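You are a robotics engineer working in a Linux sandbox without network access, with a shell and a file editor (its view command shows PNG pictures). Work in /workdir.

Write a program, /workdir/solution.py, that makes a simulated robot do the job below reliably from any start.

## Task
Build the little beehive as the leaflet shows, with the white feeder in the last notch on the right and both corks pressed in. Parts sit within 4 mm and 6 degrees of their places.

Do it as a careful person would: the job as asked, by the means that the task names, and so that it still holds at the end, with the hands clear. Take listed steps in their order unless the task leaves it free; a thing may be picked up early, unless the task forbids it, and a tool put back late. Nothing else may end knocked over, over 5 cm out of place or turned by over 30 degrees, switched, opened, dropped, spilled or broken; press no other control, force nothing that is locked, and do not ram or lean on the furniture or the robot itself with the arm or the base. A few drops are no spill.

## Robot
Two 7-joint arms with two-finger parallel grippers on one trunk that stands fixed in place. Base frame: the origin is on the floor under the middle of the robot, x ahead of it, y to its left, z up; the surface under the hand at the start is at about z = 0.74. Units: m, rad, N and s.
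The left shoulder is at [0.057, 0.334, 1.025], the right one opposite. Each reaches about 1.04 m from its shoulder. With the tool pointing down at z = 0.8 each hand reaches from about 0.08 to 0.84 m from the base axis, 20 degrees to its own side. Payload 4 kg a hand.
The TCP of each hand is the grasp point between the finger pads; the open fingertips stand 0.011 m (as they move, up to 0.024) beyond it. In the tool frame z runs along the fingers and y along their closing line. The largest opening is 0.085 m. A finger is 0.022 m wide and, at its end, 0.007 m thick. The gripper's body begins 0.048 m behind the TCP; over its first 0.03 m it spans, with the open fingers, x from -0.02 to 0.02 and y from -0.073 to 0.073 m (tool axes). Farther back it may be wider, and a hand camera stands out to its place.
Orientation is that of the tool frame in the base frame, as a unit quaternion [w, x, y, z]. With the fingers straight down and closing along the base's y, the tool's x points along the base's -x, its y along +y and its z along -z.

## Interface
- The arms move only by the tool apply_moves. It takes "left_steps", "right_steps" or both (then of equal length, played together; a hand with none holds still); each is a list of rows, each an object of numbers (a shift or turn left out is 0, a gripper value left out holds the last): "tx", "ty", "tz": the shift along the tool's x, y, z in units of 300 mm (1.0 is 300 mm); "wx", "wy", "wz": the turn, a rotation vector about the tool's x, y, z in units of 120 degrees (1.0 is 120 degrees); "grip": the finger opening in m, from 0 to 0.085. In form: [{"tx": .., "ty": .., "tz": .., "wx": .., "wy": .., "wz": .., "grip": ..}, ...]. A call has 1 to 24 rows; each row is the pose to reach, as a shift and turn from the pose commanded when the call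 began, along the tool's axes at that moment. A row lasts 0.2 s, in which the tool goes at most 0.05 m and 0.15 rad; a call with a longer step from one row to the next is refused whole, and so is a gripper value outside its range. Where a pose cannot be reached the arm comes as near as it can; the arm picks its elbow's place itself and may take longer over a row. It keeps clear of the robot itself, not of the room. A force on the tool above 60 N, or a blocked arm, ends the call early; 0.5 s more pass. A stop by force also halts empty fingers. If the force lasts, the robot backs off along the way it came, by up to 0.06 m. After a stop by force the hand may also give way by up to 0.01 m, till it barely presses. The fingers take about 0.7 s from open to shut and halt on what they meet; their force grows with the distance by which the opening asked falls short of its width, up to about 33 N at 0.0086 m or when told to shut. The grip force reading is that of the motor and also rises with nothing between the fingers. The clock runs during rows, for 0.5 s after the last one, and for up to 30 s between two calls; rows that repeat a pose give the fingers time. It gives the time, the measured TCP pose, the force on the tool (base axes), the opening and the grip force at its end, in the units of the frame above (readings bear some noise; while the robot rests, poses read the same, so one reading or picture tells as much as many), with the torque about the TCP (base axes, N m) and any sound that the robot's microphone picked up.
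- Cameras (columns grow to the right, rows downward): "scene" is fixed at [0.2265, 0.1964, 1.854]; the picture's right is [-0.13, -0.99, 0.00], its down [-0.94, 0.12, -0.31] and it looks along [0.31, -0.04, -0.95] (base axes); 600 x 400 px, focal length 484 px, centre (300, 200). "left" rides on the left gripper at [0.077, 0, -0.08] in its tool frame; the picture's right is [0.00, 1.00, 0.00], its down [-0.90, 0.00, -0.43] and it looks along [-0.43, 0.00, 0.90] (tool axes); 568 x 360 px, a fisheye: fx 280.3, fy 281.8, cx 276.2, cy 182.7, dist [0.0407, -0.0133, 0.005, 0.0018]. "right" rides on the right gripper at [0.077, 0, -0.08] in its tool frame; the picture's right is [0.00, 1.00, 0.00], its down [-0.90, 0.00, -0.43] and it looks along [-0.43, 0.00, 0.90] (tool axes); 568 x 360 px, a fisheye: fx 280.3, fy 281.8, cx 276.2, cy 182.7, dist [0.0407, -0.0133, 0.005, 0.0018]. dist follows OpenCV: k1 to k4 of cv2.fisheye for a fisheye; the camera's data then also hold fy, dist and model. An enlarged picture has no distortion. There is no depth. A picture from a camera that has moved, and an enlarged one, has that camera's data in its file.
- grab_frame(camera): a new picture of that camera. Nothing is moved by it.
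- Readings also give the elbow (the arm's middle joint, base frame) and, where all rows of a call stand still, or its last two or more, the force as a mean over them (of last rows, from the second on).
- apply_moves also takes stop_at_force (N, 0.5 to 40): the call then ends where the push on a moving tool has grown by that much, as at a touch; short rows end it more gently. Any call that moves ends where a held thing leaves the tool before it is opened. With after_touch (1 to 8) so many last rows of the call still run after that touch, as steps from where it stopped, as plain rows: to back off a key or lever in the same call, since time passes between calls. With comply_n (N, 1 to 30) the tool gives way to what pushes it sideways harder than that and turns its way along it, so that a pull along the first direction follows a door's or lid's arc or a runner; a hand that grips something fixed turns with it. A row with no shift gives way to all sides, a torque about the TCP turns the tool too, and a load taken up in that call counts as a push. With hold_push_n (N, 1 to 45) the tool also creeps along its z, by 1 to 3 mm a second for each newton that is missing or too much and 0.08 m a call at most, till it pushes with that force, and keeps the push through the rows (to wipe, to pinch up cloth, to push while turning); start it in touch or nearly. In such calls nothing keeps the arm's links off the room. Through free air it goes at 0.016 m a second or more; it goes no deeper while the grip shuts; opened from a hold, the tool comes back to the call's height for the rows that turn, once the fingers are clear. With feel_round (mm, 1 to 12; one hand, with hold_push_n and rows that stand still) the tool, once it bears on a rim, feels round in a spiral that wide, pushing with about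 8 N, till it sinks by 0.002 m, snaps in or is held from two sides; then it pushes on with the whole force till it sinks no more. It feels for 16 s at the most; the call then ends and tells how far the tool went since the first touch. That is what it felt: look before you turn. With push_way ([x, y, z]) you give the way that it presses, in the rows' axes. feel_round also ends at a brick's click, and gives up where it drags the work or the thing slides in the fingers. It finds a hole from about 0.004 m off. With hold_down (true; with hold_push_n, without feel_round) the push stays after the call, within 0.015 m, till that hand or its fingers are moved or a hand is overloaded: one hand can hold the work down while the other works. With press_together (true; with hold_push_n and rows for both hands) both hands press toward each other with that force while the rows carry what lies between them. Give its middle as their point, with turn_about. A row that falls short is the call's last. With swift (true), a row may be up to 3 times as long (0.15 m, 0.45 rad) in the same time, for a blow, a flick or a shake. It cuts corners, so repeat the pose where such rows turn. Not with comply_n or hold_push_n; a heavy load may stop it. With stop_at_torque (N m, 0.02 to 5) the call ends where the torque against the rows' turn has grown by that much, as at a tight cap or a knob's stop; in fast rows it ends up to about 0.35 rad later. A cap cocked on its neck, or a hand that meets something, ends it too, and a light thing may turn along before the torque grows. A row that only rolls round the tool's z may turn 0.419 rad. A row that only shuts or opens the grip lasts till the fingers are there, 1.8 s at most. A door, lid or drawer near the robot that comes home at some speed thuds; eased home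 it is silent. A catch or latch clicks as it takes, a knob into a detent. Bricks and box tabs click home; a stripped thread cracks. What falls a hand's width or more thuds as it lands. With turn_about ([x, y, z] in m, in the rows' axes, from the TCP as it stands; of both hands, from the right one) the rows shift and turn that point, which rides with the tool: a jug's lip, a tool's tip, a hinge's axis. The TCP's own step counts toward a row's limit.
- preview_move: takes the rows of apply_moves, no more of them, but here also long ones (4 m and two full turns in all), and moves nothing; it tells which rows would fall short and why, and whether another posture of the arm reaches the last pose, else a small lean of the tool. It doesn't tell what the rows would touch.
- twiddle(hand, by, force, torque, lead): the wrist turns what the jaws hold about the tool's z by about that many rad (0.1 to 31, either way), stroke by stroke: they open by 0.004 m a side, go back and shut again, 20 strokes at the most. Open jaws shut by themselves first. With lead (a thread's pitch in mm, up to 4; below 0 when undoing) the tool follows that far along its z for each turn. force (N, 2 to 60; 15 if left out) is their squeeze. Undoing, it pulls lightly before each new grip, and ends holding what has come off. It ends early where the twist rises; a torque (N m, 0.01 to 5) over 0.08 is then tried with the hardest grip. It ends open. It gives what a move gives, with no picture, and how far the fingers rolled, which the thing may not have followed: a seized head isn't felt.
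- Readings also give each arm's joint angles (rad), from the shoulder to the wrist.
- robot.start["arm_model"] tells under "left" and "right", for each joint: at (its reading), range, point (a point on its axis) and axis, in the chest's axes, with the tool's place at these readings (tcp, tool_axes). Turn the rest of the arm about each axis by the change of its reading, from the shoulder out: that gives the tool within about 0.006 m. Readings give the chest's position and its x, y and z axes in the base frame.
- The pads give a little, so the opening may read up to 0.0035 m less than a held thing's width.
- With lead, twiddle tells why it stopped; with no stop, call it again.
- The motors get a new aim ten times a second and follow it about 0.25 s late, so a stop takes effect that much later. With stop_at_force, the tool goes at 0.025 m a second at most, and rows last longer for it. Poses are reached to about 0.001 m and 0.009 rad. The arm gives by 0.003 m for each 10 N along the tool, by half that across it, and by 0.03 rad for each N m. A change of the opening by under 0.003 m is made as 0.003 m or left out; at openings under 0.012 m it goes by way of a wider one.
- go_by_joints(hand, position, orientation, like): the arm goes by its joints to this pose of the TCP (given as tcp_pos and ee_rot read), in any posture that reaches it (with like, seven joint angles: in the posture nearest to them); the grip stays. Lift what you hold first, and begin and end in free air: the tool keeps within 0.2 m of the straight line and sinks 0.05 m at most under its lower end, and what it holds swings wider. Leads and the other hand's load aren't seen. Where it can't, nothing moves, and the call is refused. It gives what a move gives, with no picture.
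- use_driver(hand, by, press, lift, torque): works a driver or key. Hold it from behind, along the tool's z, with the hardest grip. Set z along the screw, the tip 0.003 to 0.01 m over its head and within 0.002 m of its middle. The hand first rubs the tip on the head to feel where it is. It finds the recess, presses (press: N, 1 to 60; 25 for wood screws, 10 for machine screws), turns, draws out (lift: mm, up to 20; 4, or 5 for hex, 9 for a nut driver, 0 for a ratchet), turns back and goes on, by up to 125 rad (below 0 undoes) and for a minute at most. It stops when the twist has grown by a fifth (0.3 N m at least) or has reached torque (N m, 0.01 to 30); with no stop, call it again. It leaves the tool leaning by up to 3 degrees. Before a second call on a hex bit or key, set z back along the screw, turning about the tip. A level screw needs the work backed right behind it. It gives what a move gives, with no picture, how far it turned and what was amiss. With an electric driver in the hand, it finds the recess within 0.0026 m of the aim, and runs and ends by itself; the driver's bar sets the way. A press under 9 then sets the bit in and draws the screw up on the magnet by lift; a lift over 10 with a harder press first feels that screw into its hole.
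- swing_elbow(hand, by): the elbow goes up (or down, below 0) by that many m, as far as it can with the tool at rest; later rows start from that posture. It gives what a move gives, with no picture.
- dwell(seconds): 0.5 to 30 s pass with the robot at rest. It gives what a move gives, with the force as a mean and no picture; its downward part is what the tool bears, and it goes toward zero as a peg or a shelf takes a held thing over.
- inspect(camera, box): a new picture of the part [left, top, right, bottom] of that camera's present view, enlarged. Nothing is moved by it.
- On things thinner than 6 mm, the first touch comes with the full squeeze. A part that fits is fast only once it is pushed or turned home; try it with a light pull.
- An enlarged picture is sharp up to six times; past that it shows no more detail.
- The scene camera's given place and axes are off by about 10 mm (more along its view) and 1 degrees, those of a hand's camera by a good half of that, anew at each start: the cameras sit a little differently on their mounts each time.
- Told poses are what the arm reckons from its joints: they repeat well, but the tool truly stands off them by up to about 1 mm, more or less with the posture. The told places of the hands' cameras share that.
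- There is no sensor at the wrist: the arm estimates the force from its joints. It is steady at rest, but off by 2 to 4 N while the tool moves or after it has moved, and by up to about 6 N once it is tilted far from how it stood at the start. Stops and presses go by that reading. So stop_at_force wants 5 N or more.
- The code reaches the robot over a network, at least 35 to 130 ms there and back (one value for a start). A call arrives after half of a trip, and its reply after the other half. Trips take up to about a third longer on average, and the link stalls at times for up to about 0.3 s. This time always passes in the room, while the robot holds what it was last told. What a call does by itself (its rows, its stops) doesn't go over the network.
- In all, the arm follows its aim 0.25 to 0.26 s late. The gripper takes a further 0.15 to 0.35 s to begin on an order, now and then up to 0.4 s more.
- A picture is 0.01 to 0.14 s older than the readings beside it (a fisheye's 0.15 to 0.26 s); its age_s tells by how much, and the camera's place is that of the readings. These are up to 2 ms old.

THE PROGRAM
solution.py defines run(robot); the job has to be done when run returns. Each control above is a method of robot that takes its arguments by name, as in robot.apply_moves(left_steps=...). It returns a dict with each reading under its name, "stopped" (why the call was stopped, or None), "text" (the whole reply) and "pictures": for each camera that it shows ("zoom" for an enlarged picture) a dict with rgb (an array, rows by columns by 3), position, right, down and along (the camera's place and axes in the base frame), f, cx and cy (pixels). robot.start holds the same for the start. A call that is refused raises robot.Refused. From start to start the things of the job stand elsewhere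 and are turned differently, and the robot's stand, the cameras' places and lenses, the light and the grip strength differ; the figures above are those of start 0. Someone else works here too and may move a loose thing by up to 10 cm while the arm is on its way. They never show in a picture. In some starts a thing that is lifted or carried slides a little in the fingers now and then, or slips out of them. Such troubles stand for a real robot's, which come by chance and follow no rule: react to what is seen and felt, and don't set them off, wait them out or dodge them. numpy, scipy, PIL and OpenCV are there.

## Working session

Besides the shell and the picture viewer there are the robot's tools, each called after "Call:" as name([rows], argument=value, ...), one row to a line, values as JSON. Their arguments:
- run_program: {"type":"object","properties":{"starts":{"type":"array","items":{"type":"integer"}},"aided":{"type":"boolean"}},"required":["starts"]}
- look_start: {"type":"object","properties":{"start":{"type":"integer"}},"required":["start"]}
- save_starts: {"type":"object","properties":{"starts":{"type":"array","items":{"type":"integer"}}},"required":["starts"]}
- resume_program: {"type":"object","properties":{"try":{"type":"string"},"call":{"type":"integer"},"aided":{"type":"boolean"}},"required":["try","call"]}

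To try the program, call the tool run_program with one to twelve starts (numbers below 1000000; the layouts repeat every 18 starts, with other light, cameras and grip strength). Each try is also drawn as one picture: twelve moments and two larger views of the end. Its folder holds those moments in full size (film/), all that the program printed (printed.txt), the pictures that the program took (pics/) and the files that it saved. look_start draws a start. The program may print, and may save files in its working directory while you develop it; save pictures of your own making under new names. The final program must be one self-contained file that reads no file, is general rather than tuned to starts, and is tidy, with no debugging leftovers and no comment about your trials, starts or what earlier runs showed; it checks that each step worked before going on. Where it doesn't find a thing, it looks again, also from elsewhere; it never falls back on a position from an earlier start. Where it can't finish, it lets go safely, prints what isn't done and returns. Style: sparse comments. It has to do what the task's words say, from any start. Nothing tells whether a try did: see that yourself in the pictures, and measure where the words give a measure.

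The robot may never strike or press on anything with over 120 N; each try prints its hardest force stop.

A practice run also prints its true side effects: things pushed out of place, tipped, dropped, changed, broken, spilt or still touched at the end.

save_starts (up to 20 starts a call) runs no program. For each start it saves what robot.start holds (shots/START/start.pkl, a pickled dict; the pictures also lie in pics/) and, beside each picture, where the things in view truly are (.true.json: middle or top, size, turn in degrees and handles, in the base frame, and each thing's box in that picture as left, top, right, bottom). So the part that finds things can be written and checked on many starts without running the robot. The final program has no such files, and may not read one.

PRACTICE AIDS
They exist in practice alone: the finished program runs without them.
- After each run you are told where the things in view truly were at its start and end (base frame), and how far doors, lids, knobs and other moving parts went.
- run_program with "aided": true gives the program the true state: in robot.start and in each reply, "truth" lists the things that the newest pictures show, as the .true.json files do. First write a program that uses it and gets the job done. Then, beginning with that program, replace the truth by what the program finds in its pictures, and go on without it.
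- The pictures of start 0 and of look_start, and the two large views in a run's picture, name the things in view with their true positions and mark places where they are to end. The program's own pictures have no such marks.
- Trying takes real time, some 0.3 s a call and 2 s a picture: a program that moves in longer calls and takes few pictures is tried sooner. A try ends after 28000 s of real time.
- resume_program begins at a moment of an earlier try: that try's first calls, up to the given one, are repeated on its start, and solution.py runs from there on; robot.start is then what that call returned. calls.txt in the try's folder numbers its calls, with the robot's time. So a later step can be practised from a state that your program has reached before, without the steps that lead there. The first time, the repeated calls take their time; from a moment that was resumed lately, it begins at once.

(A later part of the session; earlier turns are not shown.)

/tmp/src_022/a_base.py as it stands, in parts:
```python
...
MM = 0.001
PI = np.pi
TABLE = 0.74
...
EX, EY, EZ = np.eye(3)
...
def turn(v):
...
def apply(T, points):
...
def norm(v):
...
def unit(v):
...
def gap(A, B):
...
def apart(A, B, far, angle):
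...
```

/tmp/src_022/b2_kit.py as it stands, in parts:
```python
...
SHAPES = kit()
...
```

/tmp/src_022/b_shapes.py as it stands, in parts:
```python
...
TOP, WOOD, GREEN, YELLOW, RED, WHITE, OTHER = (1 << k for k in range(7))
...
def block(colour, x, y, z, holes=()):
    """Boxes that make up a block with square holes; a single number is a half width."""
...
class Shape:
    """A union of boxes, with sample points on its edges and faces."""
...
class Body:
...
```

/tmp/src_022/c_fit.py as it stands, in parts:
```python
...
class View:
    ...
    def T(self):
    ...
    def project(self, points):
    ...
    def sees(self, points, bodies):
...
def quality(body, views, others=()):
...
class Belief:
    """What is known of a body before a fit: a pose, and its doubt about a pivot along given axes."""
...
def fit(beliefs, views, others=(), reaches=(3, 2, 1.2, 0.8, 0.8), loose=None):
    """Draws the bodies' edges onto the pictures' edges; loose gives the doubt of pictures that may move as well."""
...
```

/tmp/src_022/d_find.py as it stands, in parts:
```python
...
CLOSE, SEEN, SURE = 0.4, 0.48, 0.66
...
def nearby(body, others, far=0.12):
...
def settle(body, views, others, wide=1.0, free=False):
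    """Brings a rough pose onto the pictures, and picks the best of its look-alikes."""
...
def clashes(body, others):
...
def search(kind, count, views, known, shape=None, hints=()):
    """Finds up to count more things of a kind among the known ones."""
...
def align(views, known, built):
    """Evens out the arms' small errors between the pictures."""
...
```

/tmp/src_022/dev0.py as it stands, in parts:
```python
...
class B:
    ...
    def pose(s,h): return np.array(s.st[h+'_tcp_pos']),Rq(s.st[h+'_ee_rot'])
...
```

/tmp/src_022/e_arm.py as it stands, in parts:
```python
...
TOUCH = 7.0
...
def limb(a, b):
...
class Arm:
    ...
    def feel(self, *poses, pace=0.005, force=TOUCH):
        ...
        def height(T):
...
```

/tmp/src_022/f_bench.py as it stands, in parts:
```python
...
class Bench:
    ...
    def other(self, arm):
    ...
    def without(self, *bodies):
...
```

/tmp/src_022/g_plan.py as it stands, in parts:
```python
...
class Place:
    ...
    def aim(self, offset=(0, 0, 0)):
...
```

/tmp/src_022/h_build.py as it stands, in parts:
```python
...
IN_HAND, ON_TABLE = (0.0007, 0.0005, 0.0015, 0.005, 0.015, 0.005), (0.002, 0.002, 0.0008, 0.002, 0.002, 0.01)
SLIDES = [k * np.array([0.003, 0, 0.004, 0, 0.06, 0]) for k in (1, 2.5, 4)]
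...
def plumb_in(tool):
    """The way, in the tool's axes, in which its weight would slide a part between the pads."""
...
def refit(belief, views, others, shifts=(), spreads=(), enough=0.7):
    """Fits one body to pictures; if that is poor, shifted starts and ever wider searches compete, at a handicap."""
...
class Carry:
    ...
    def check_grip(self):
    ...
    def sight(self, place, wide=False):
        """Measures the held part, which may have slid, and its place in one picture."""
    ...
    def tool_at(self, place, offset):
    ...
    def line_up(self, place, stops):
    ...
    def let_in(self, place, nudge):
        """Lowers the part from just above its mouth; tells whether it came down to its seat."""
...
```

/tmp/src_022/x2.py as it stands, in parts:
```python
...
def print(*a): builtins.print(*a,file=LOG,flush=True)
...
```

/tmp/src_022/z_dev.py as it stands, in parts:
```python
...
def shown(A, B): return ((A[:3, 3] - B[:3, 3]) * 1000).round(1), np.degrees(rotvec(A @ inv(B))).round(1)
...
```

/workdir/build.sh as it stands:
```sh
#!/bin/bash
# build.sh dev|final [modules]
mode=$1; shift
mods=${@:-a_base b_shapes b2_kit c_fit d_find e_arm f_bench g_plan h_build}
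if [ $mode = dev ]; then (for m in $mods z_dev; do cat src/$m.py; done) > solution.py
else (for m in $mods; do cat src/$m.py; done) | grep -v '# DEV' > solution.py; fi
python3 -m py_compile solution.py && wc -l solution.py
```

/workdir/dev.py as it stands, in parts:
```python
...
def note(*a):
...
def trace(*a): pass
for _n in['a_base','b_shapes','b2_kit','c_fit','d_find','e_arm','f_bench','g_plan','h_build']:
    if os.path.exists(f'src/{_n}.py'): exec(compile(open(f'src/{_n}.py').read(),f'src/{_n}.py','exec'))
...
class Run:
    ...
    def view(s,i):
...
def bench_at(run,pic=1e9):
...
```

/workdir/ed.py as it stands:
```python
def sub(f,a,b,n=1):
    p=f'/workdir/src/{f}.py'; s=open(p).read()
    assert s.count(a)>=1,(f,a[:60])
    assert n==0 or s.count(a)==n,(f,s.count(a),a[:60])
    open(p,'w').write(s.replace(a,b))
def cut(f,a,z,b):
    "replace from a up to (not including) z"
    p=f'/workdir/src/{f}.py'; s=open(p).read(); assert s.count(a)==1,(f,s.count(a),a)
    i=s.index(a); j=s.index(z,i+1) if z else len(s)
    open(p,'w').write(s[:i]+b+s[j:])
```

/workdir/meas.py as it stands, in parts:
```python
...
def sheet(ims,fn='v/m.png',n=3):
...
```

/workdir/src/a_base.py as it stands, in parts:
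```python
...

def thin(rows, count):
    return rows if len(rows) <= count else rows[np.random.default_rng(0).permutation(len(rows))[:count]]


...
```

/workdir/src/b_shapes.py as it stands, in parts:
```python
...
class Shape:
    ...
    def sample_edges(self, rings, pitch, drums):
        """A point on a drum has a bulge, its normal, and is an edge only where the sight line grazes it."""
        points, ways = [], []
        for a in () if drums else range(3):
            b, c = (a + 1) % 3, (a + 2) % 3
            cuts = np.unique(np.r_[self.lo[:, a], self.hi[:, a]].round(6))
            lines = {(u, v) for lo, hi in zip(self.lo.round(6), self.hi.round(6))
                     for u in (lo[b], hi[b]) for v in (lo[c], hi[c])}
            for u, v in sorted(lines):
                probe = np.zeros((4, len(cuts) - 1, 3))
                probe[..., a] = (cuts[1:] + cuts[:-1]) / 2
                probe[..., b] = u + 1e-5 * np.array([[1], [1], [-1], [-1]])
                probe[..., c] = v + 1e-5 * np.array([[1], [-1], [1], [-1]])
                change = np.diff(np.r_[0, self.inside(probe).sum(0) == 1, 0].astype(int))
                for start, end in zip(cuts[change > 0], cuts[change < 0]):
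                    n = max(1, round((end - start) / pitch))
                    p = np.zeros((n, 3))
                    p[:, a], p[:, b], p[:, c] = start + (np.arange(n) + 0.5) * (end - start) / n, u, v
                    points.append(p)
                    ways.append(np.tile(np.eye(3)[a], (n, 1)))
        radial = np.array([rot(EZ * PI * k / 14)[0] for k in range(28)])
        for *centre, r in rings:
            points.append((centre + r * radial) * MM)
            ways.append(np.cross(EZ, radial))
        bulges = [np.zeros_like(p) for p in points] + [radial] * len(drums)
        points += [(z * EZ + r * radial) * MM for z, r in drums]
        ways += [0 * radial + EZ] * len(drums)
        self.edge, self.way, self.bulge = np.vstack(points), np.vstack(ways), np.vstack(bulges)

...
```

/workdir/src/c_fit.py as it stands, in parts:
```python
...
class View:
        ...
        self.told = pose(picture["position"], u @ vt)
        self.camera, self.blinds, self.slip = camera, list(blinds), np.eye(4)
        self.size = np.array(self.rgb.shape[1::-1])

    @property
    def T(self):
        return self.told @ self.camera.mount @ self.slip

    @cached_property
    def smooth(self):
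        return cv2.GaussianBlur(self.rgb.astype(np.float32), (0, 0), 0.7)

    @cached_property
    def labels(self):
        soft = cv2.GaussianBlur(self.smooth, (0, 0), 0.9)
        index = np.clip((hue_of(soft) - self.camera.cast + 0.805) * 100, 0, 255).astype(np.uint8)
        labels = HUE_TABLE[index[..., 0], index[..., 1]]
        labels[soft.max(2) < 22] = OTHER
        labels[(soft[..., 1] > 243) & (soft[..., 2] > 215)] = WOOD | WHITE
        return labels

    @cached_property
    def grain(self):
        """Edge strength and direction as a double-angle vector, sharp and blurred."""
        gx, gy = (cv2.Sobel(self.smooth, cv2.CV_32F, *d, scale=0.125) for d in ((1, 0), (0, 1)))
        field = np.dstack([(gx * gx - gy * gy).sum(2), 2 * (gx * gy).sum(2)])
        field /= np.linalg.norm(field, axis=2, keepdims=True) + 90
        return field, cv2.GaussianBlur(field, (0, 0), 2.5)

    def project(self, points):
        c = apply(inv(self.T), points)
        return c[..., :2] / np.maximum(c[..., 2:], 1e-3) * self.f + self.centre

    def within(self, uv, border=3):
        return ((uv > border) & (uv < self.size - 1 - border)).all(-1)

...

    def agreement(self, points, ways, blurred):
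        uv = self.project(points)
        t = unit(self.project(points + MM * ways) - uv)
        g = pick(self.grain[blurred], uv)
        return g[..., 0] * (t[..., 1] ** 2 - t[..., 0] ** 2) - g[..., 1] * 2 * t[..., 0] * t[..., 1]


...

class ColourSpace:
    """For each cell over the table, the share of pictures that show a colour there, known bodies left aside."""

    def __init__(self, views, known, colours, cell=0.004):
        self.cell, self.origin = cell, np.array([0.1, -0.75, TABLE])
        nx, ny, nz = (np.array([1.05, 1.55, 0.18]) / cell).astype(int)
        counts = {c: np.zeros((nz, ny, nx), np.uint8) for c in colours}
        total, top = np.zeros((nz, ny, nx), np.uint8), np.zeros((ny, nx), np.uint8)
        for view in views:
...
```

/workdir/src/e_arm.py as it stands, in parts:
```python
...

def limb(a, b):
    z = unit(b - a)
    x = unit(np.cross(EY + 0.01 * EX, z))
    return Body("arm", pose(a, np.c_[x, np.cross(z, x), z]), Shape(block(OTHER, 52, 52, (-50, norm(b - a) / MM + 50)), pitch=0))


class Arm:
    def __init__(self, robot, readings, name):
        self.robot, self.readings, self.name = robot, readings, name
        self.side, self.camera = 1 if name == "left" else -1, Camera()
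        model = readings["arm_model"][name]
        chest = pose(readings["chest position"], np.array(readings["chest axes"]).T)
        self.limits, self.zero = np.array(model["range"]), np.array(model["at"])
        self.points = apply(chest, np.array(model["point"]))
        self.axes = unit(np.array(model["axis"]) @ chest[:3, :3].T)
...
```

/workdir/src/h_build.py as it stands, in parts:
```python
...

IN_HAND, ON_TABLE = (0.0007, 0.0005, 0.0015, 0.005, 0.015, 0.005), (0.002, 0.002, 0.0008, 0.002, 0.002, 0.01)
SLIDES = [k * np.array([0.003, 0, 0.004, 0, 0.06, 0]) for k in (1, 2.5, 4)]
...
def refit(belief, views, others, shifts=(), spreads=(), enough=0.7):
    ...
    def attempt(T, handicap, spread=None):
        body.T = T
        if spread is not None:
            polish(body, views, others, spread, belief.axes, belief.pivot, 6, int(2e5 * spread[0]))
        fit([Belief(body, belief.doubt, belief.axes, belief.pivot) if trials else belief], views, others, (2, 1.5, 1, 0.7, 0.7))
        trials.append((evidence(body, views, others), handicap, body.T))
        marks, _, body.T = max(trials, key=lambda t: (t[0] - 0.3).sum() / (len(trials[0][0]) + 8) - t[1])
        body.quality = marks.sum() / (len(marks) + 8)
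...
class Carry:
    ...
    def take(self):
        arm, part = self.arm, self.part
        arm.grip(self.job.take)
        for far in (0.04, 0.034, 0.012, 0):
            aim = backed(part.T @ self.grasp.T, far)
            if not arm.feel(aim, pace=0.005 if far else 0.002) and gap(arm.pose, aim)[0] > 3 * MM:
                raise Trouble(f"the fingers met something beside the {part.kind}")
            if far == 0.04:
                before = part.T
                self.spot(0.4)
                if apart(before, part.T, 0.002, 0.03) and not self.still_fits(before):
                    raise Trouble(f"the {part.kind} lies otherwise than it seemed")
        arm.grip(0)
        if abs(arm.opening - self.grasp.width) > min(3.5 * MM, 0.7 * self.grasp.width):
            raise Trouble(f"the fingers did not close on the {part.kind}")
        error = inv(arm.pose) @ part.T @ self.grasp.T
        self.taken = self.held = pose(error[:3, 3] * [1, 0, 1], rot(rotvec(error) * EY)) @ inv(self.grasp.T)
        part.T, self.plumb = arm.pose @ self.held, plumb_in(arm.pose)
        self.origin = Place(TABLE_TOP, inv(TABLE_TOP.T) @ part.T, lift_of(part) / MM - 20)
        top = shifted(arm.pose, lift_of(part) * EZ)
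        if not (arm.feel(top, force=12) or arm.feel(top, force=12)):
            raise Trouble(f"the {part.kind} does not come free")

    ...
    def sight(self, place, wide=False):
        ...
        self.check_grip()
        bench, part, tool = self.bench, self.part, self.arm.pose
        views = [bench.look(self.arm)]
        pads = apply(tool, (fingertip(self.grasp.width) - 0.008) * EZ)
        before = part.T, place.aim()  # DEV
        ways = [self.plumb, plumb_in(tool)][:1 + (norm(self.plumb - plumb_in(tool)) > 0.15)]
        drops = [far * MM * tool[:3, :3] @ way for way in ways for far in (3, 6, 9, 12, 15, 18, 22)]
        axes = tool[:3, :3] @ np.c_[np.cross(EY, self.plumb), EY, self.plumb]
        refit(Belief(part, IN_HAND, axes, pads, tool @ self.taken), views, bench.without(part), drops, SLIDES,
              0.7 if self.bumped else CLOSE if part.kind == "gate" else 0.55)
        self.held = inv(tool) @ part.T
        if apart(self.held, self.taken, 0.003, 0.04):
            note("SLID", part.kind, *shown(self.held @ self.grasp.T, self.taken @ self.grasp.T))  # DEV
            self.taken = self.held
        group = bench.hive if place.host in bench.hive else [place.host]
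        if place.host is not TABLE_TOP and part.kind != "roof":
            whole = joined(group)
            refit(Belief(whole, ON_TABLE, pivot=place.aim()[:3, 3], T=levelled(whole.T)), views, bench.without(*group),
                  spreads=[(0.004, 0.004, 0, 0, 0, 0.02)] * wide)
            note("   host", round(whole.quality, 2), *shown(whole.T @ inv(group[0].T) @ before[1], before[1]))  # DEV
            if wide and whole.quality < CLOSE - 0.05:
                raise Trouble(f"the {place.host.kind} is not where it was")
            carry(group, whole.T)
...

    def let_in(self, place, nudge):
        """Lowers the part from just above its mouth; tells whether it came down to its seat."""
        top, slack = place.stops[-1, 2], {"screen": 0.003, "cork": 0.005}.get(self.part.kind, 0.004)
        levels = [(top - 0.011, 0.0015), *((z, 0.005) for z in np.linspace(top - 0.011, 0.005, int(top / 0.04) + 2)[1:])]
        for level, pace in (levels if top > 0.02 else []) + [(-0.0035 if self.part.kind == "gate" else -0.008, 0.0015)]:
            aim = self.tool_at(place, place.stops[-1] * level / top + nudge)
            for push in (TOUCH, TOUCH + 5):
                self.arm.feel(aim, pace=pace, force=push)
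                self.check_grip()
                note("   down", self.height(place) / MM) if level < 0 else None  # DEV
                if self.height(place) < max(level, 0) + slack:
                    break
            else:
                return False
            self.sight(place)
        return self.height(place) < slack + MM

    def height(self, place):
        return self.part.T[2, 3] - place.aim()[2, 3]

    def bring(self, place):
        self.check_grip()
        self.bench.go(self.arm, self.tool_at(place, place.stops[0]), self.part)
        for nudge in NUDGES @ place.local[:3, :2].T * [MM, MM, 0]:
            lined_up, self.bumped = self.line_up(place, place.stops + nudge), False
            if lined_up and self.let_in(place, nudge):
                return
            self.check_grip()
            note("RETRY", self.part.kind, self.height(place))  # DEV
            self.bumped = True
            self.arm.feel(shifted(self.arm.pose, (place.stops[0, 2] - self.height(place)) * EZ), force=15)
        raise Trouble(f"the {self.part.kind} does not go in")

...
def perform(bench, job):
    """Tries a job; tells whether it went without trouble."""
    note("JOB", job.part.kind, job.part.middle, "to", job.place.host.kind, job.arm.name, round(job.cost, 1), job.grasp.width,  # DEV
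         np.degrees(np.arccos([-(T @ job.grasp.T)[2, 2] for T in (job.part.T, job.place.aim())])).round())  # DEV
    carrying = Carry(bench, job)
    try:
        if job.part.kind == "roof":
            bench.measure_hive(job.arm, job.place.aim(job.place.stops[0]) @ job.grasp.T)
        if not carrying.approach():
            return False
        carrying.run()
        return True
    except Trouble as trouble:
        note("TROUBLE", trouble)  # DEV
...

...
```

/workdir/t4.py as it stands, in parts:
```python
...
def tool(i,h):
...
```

View /workdir/v/m.png

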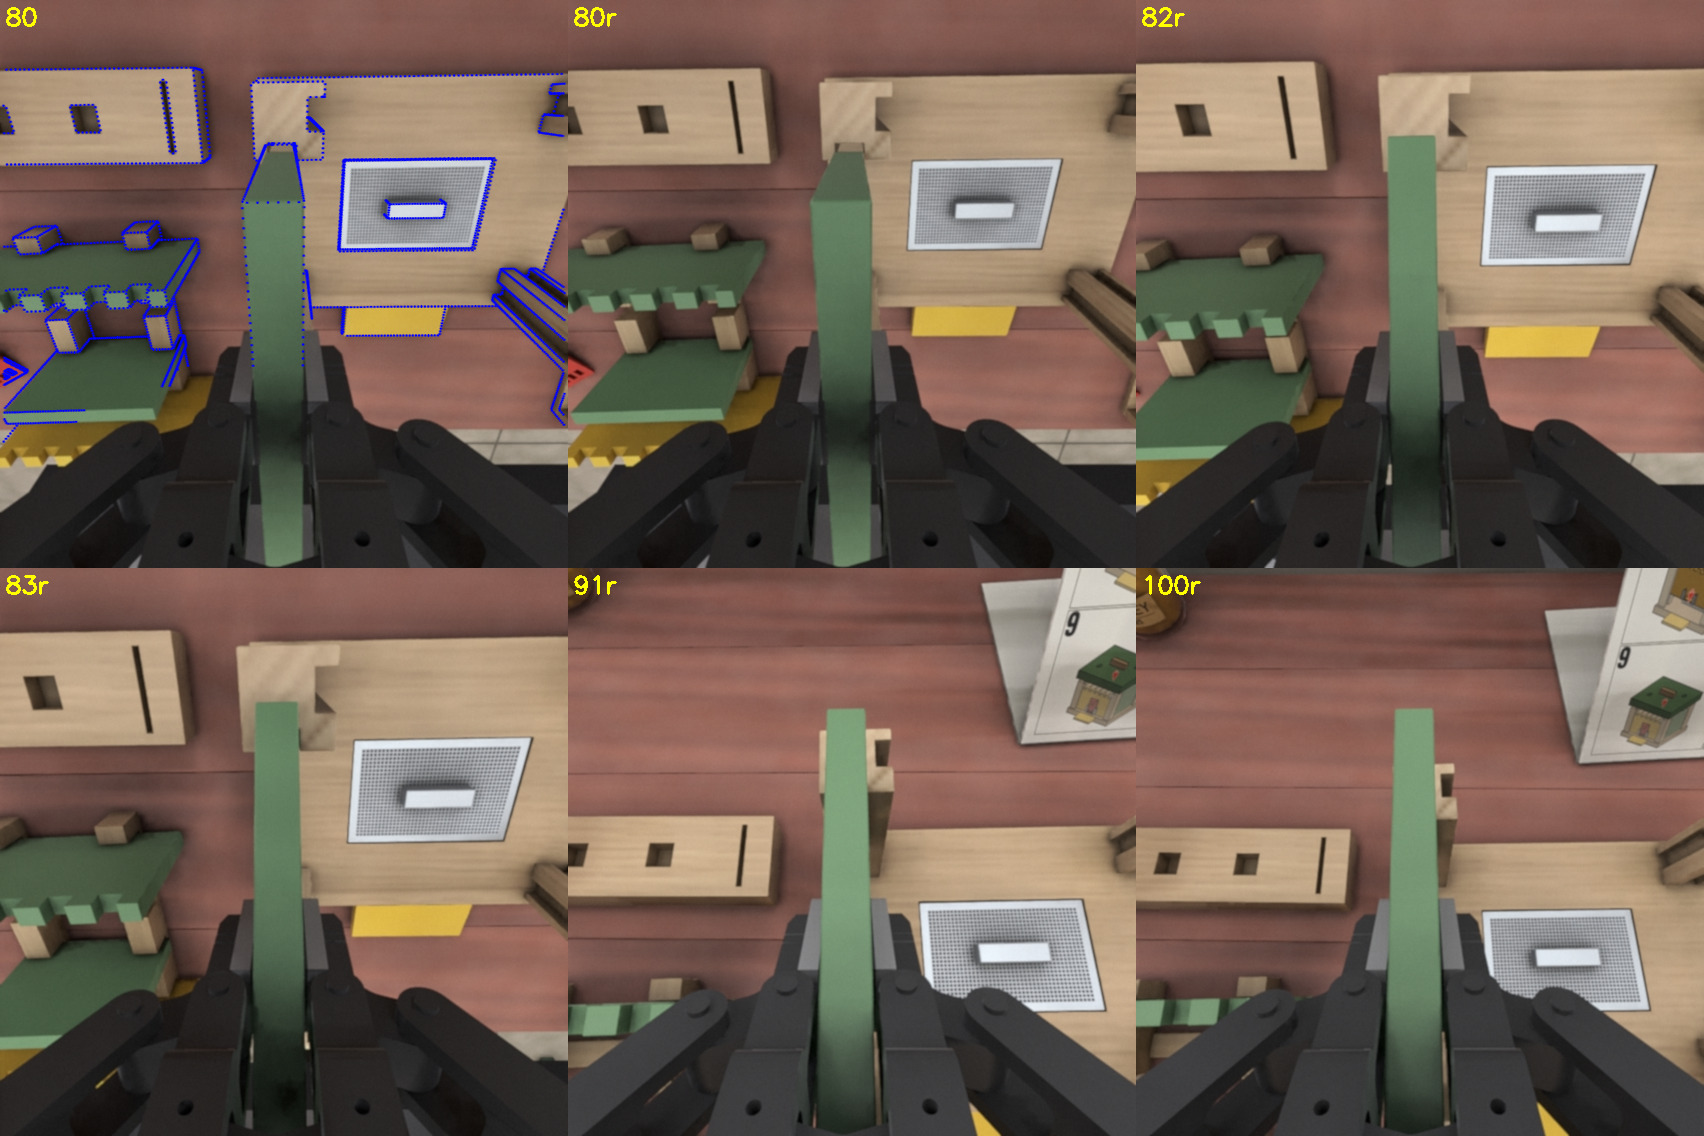

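```bash
cd /workdir; cat > t47.py <<'EOF'
import re,glob,numpy as np,collections
C=collections.Counter(); Q=collections.defaultdict(list)
for f in sorted(glob.glob('runs/022_*/log.txt')+glob.glob('runs/018_*/log.txt')):
    for job in open(f).read().split('\nJOB ')[1:]:
        kind=job.split()[0]; 
        if 'held' not in job: continue
        C[kind]+=1; body=job[job.index('held'):].split('   down')[0]; L=body.split('\n')[:-2]; h=None; out=[]; q=None
        for l in L:
            m=re.search(r'held (\S+).*off \[(.*?)\]',l)
            if m:
                h=float(m[2].split()[2]); 
                if q is not None and 'RETRY' not in job: Q[kind].append(float(m[1])-q)
                q=float(m[1])
            m=re.search(r'move.*?\[(.*?)\] F \[(.*?)\]',l)
            if m:
                z=float(m[1].split()[2])
                if 'STOP' in l and 'left the' not in l: out.append((round(h+z-z0),))
                z0=z if 'STOP' not in l else z0
        if out: print(f[5:-8],kind,re.search(r' to (\w+)',job)[1],[o[0] for o in out][:6],'RETRY' in job)
print(C)
for k,v in Q.items(): print(k,np.percentile(v,[0,2,10]).round(2))
EOF
python3 t47.py; timeout 280 python3 ih.py 022_start{2,5,7,8,10,14,15,16,17} | cut -c1-150
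```

```text
018_start13 gate front [31, 31] True
018_start16 frame floor [122, 122, 123, 109, 98, 68] True
018_start6 gate strip [13, 13, 13, 13, 13, 13] True
018_start6 gate strip [22] True
022_start16 gate strip [24, 24, 24, 23] True
022_start8 side floor [114, 89, 67, 17, 17, 10] True
Counter({'frame': 84, 'post': 76, 'gate': 41, 'side': 35, 'cork': 31, 'screen': 19, 'back': 17, 'front': 17, 'feeder': 15, 'roof': 14})
gate [-0.86 -0.09 -0.05]
screen [-0.13 -0.09 -0.03]
post [-0.21 -0.14 -0.07]
side [-0.2  -0.1  -0.06]
back [-0.08 -0.05 -0.03]
front [-0.09 -0.07 -0.03]
frame [-0.07 -0.04 -0.02]
feeder [-0.05 -0.04 -0.02]
roof [-0.11 -0.04 -0.02]
cork [-0.14 -0.08 -0.03]
2_start2 front floor 106 blind [ 1. -1.  5.  0.] fit first [ 0. -1.  0.  0.] worst 114 [ 0. -1.  0.  0.]
2_start2 gate table 119 blind [ 0. -1.  0.  1.] fit first [ 0. -0. -0.  1.] worst 119 [ 0. -0. -0.  1.]
2_start2 gate rack 135 blind [ 1. -1.  2. -1.] fit first [ 1. -0.  2. -0.] worst 136 [ 1. -0.  1. -2.]
2_start2 gate front 145 blind [-0. -0. -0.  1.] fit first [ 1. -1.  1.  1.] worst 147 [-0. -1.  1.  0.]
2_start5 gate table 25 blind [ 1.  0.  1. -0.] fit first [ 1.  1.  0. -0.] worst 25 [ 1.  1.  0. -0.]
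2_start5 post floor 72 blind [-0. -0.  2.  0.] fit first [-0.  0. -1.  0.] worst 74 [ 0. -1. -3.  0.]
2_start5 gate rack 136 blind [ 0. -1.  1. -1.] fit first [ 0.  0.  1. -2.] worst 141 [ 1. -1.  0. -2.]
2_start5 gate front 145 blind [ 0. -1.  0. -0.] fit first [ 1. -0.  0. -0.] worst 147 [ 0.  0.  1. -0.]
2_start7 back floor 91 blind [0. 1. 3. 0.] fit first [0. 1. 0. 0.] worst 91 [0. 1. 0. 0.]
2_start7 gate rack 116 blind [-0. -1.  1. -1.] fit first [-0. -0.  1. -1.] worst 117 [-0.  0.  1. -2.]
2_start7 gate front 125 blind [-1.  0.  1.  1.] fit first [-0.  0.  1.  1.] worst 127 [-0. -0.  1.  1.]
2_start8 side floor 75 blind [-0.  0. -1.  0.] fit first [-1.  1. -1.  0.] worst 82 [  6.   0. -18. -29.]
2_start8 gate rack 206 blind [ 0. -0.  0. -0.] fit first [-0.  0. -1.  0.] worst 210 [-1.  1. -0.  0.]
2_start8 gate front 219 blind [-0.  0. -0.  1.] fit first [ 0.  1. -0.  1.] worst 223 [-1. -0.  0. -1.]
2_start10 screen floor 24 blind [1. 0. 5. 0.] fit first [0. 1. 2. 1.] worst 24 [0. 1. 2. 1.]
2_start10 side floor 80 blind [2. 0. 5. 0.] fit first [ 2.  0. -1.  0.] worst 80 [ 2.  0. -1.  0.]
2_start10 back floor 92 blind [ 0. -0.  3.  0.] fit first [ 0. -1.  0.  0.] worst 96 [ 0. -1.  0.  0.]
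2_start10 gate table 118 blind [ 2.  1.  0. -1.] fit first [ 2. -0.  0. -1.] worst 118 [ 2. -0.  0. -1.]
2_start10 gate rack 125 blind [ 1.  0.  1. -0.] fit first [1. 0. 1. 0.] worst 130 [ 1.  1.  1. -1.]
2_start10 gate front 134 blind [2. 0. 1. 2.] fit first [1. 0. 0. 1.] worst 140 [ 1. -0. -0.  1.]
2_start14 side floor 62 blind [ 0.  1. 11.  0.] fit first [-0.  0. -0.  0.] worst 68 [-0.  1. -0.  1.]
2_start14 front floor 104 blind [ 0.  0.  3. -1.] fit first [ 0.  0. -1. -0.] worst 110 [ 0.  1. -1.  0.]
2_start14 gate strip 117 blind [ 1.  1. -0. -1.] fit first [ 0.  1. -1. -1.] worst 119 [ 0.  1. -0. -1.]
2_start14 gate front 126 blind [ 0.  0.  0. -0.] fit first [-0.  1.  0.  0.] worst 130 [-0.  2. -1. -1.]
2_start15 back floor 99 blind [ 2. -0.  3.  0.] fit first [ 1. -1.  0.  0.] worst 108 [1. 1. 0. 0.]
2_start15 gate rack 124 blind [ 3.  1.  1. -1.] fit first [ 3.  0. -0. -1.] worst 124 [ 3.  0. -0. -1.]
2_start15 gate front 134 blind [2. 1. 2. 0.] fit first [2. 1. 1. 0.] worst 134 [2. 1. 1. 0.]
2_start16 front floor 110 blind [0. 1. 3. 1.] fit first [0. 1. 0. 0.] worst 113 [ 0.  1. -0.  0.]
2_start16 gate strip 134 blind [ 0.  3.  3. -2.] fit first [ 0.  2.  2. -1.] worst 135 [ 1.  1.  1. -2.]
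2_start16 gate front 154 blind [ 1.  0.  3. -0.] fit first [ 0. -0.  0.  0.] worst 159 [-0.  0. -2.  0.]
2_start17 post floor 38 blind [2. 1. 3. 0.] fit first [ 1.  0. -1.  0.] worst 41 [ 0.  1. -3. -1.]
2_start17 back floor 90 blind [ 1. -0.  3.  0.] fit first [ 1. -0.  0.  0.] worst 90 [ 1. -0.  0.  0.]
2_start17 front floor 104 blind [0. 0. 6. 0.] fit first [1. 0. 0. 0.] worst 112 [1. 1. 0. 0.]
2_start17 gate rack 120 blind [-1.  2.  0. -1.] fit first [-1.  1.  0. -1.] worst 121 [-1.  0. -0. -1.]
2_start17 gate front 132 blind [1. 1. 0. 1.] fit first [ 1.  0. -0.  1.] worst 132 [ 1.  0. -0.  1.]
2_start17 frame floor 149 blind [-1.  0. -0. -1.] fit first [-1. -1.  0. -1.] worst 152 [ 0.  1.  2. -1.]
```

```bash
cd /workdir; cat > e6.py <<'EOF'
from ed import *
sub('h_build','(0.0007, 0.0005, 0.0015, 0.005, 0.015, 0.005)','(0.0005, 0.0005, 0.0015, 0.005, 0.004, 0.005)')
cut('h_build','        refit(Belief(part, IN_HAND','        group = bench.hive if','''        doubt = np.array(IN_HAND) * ([3, 1, 1, 1, 6, 1] if self.bumped else [1, 1, 1, 1, 3, 1] if self.side_views else 1)
        refit(Belief(part, doubt, axes, pads, tool @ self.taken), views, bench.without(part), drops, SLIDES,
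              0.75 if self.bumped else max(CLOSE, part.quality - 0.15))
        self.held = inv(tool) @ part.T
        if apart(self.held, self.taken, 0.003, 0.04) or self.bumped:
            note("SLID", part.kind, *shown(self.held @ self.grasp.T, self.taken @ self.grasp.T))  # DEV
            self.taken, self.bumped = self.held, False
''')
sub('h_build','''        part.T, self.plumb = arm.pose @ self.held, plumb_in(arm.pose)
''','''        part.T, part.quality, self.plumb = arm.pose @ self.held, 0.7 * (part.kind != "gate"), plumb_in(arm.pose)
''')
sub('h_build','''        fit([Belief(body, belief.doubt, belief.axes, belief.pivot) if trials else belief], views, others, (2, 1.5, 1, 0.7, 0.7))
''','''        doubt = belief.doubt if spread is None else np.maximum(belief.doubt, 0.2 * np.array(spread))
        fit([Belief(body, doubt, belief.axes, belief.pivot) if trials else belief], views, others, (2, 1.5, 1, 0.7, 0.7))
''')
cut('h_build','    def let_in(','    def height(','''    def let_in(self, place, nudge):
        """Lowers the part from just above its mouth; tells whether it came down to its seat."""
        def lower(level, pace, force=TOUCH):
            free = self.arm.feel(self.tool_at(place, place.stops[-1] * level / top + nudge), pace=pace, force=force)
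            self.check_grip()
            return free
        top, slack = place.stops[-1, 2], {"screen": 0.003, "cork": 0.005}.get(self.part.kind, 0.004)
        for k, level in enumerate(np.linspace(top - 0.011, 0.005, int(top / 0.04) + 2) if top > 0.02 else ()):
            before = self.held
            if not lower(level, 0.005 if k else 0.0015):
                return False
            self.sight(place)
            if apart(before, self.held, 0.005, 0.06):
                return False
        for force in (TOUCH, TOUCH + 5):
            lower(-0.0035 if self.part.kind == "gate" else -0.008, 0.0015, force)
            note("   down", self.height(place) / MM)  # DEV
            if self.height(place) < slack:
                self.sight(place)
                return self.height(place) < slack + MM and gap(self.part.T, place.aim())[1] < 0.1
        return False

''')
sub('h_build','''            lined_up, self.bumped = self.line_up(place, place.stops + nudge), False
            if lined_up and self.let_in(place, nudge):
''','''            if self.line_up(place, place.stops + nudge) and self.let_in(place, nudge):
''')
sub('h_build','np.degrees(np.arccos([-(T @ job.grasp.T)[2, 2] for','np.degrees(np.arccos([-0.999999 * (T @ job.grasp.T)[2, 2] for')
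sub('c_fit','''    def agreement(self, points''','''    @cached_property
    def lines(self):
        found = [cv2.createLineSegmentDetector(quant=1.0).detect(np.ascontiguousarray(self.rgb[..., c]))[0] for c in (0, 1)]
        ends = np.concatenate([np.zeros((0, 1, 4)), *(f for f in found if f is not None)]).reshape(-1, 2, 2)
        return ends[np.linalg.norm(ends[:, 1] - ends[:, 0], axis=1) > 14]

    def stray_lines(self, bodies):
        """Sight lines to the ends of the straight edges that none of the bodies accounts for."""
        drawn = [np.zeros((1, 4))]
        for body in bodies:
            points = apply(body.T, body.shape.edge)
            rows = self.sees(points, bodies)
            uv, ahead = self.project(points[rows]), self.project(points[rows] + MM * body.shape.way[rows] @ body.T[:3, :3].T)
            drawn += [np.c_[uv, 12 * s * unit(ahead - uv)] for s in (1, -1)]
        a, b = self.lines[:, 0], self.lines[:, 1]
        samples = np.array([np.c_[uv, 12 * unit(b - a)] for uv in np.linspace(a, b, 7)])
        ends = self.lines[(cKDTree(np.vstack(drawn)).query(samples)[0] < 3).mean(0) < 0.6]
        return unit(np.dstack([(ends - self.centre) / self.f, np.ones(ends.shape[:2])]) @ self.T[:3, :3].T)

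    def agreement(self, points''')
sub('c_fit','''class ColourSpace:''','''class Wireframe:
    """The straight edges in space that three pictures agree on, known bodies left aside."""

    def __init__(self, views, known):
        sights, wires = [(v.T[:3, 3], v.stray_lines(known)) for v in views], [np.zeros((0, 2, 3))]
        for eye, rays in sights:
            heights = [self.heights(eye, rays, *other) for other in sights if norm(other[0] - eye) > 0.05 and len(other[1])]
            for k, ends in enumerate(rays):
                options = [z[k][np.isfinite(z[k]).all(1)] for z in heights]
                options = [z for z in options if len(z)]
                if len(options) > 1:
                    pool = np.vstack(options)
                    votes = sum(np.exp(-((pool[:, None] - z) ** 2).sum(2).min(1) / 0.007 ** 2) for z in options)
                    z = pool[np.linalg.norm(pool - pool[votes.argmax()], axis=1) < 0.007].mean(0)
                    if votes.max() > 1.6 and z.max() > TABLE + 0.005:
                        wires.append((eye + ends * ((z - eye[2]) / ends[:, 2])[:, None])[None])
        self.wires = np.concatenate(wires)

    @staticmethod
    def heights(eye, rays, other_eye, other_rays):
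        """For each pair of edges from two pictures: the heights of the first one's ends if they can be the same edge."""
        planes, own = (unit(np.cross(r[:, 0], r[:, 1])) for r in (other_rays, rays))
        far = (planes @ (other_eye - eye))[:, None] / (np.einsum("nek,mk->nme", rays, planes) + 1e-12)
        points = eye + far[..., None] * rays[:, None]
        along = other_rays[:, 1] - other_rays[:, 0]
        share = np.einsum("nmek,mk->nme", unit(points - other_eye) - other_rays[:, None, 0], along / (along ** 2).sum(1)[:, None])
        overlap = np.ptp(np.clip(share, 0, 1), axis=2) / np.maximum(np.ptp(share, axis=2), 1)
        fits = (overlap > 0.4) & (np.abs(own @ planes.T) < 0.99) & (np.abs(points[..., 2] - TABLE - 0.12) < 0.13).all(2)
        return np.where(fits[..., None], points[..., 2], np.inf)

    def propose(self, shape, count):
        """Poses that lay an edge of the shape along one wire, ranked by how much of the others they account for."""
        lengths = np.linalg.norm(self.wires[:, 1] - self.wires[:, 0], axis=1)
        wires, lengths = (a[lengths < 2 * shape.half.max() + 0.008] for a in (self.wires, lengths))
        if len(wires) < 3:
            return []
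        cloud = np.vstack([np.linspace(*wire, int(length / 0.004) + 2) for wire, length in zip(wires, lengths)])
        cloud = cloud[np.unique((cloud / 0.004).round(), axis=0, return_index=True)[1]]
        corner, size = shape.middle - shape.half - 0.012, (shape.half / MM).astype(int) + 13
        field = np.ones(size, bool)
        field[tuple(((shape.edge - corner) / 0.002).round().astype(int).T)] = False
        field = np.exp(-(ndimage.distance_transform_edt(field) / 2) ** 2)
        rolls = np.array([turn(EZ * a) for a in np.arange(0, 2 * PI, PI / 18)])
        found, used = [], np.full((1, 3), 9.0)
        for k in np.argsort(-lengths):
            middle = wires[k].mean(0)
            if np.linalg.norm(used - middle, axis=1).min() < 0.006 or len(used) > 60:
                continue
            used = np.vstack([used, middle])
            starts = [T for length, T in shape.ribs if lengths[k] - 0.008 < length < 2.5 * lengths[k]]
            near = cloud[np.linalg.norm(cloud - middle, axis=1) < 1.6 * shape.radius]
            for ends in (wires[k], wires[k][::-1]) if starts else ():
                backs = (np.array(starts)[:, None] @ rolls @ inv(along_line(*ends))).reshape(-1, 4, 4)
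                for sample, kept in ((80, 120), (600, 6)):
                    local = thin(near, sample) @ backs[:, :3, :3].transpose(0, 2, 1) + backs[:, None, :3, 3]
                    merit = field[tuple(np.clip((local - corner) / 0.002 + 0.5, 0, size - 1).astype(int).T)].mean(0) * len(near)
                    order = np.argsort(-merit)[:kept]
                    backs, merit = backs[order], merit[order]
                found += zip(merit, inv(backs))
        return [T for _, T in sorted(found, key=lambda f: -f[0])[:count]]


class ColourSpace:''')
sub('a_base','''def thin(rows''','''def along_line(a, b):
    """A pose at one point with its z axis toward another."""
    z = unit(b - a)
    x = unit(np.cross(EY + 0.01 * EX, z))
    return pose(a, np.c_[x, np.cross(z, x), z])


def thin(rows''')
cut('e_arm','def limb','class Arm','''def limb(a, b):
    return Body("arm", along_line(a, b), Shape(block(OTHER, 52, 52, (-50, norm(b - a) / MM + 50)), pitch=0))


''')
sub('b_shapes','''        points, ways = [], []
        for a in () if''','''        points, ways, self.ribs = [], [], []
        for a in () if''')
sub('b_shapes','''                    ways.append(np.tile(np.eye(3)[a], (n, 1)))
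''','''                    ways.append(np.tile(np.eye(3)[a], (n, 1)))
                    ends = np.roll([(start, u, v), (end, u, v)], a, axis=1)
                    self.ribs += [(end - start, along_line(*pair)) for pair in (ends, ends[::-1])]
''')
EOF
python3 e6.py; ./build.sh dev; cat > t48.py <<'EOF'
exec(open('dev.py').read())
def case(run,kind,ids):
    r,b=bench_at(run,ids[0]-1); tool=r.meta[ids[0]-1][3]
    lost=min([x for x in b.things if x.kind==kind],key=lambda x:norm(x.middle[:2]-tool[:2,3]-.09*tool[:2,2]))
    K=b.without(lost); V=[r.view(i) for i in ids]; align(V,[setattr(k,'quality',.7) or k for k in K],b.hive); return V,K
if __name__=='__main__':
  ims=[]
  for run,kind,ids in (('022_start14','frame',range(167,172)),('018_start16','frame',range(203,208)),('022_start0','post',range(57,61))):
    V,K=case(run,kind,ids); t0=time.time(); W=Wireframe(V,K); t1=time.time(); P=W.propose(SHAPES[kind],400); t2=time.time()
    B=[Body(kind,T) for T in P]; B=[(i,b) for i,b in enumerate(B) if not clashes(b,K)]; t3=time.time()
    Q=[(round(quality(b,V[:3],nearby(b,K)),2),i,b) for i,b in B[:60]]; Q.sort(key=lambda q:-q[0]); t4=time.time()
    print(len(W.wires),len(P),len(B),[q[:2] for q in Q[:6]],np.diff([t0,t1,t2,t3,t4]))
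    best=max((settle(q[2],V,K,0.6,True) for q in Q[:4]),key=lambda b:b.quality); print(best.quality,best.middle*1000)
    v=V[-1]; im=v.rgb.copy()
    for w in v.project(W.wires): cv2.line(im,*[tuple(p.astype(int)) for p in w],(0,255,255),1)
    Pn=apply(best.T,best.shape.edge)
    for u in v.project(Pn[v.sees(Pn,[best,*K])]): cv2.circle(im,tuple(u.round().astype(int)),1,(0,0,255),-1)
    ims.append(im)
  sheet(ims)
EOF
timeout 500 python3 t48.py
```

```text
2186 solution.py
446 400 226 [(0.55, 10), (0.55, 11), (0.42, 20), (0.42, 21), (0.38, 0), (0.38, 3)] [2.91 0.63 0.17 0.92]
0.7646860816536173 [346.1  -91.13 801.88]
616 400 177 [(0.66, 0), (0.66, 1), (0.53, 2), (0.53, 3), (0.47, 4), (0.47, 9)] [4.45 0.79 0.25 1.25]
0.7625351173234516 [599.58 120.26 878.43]
431 400 254 [(0.83, 51), (0.82, 14), (0.81, 10), (0.81, 15), (0.8, 49), (0.79, 44)] [3.11 0.45 0.14 0.86]
0.8926251624679717 [742.64  12.48 754.25]
```

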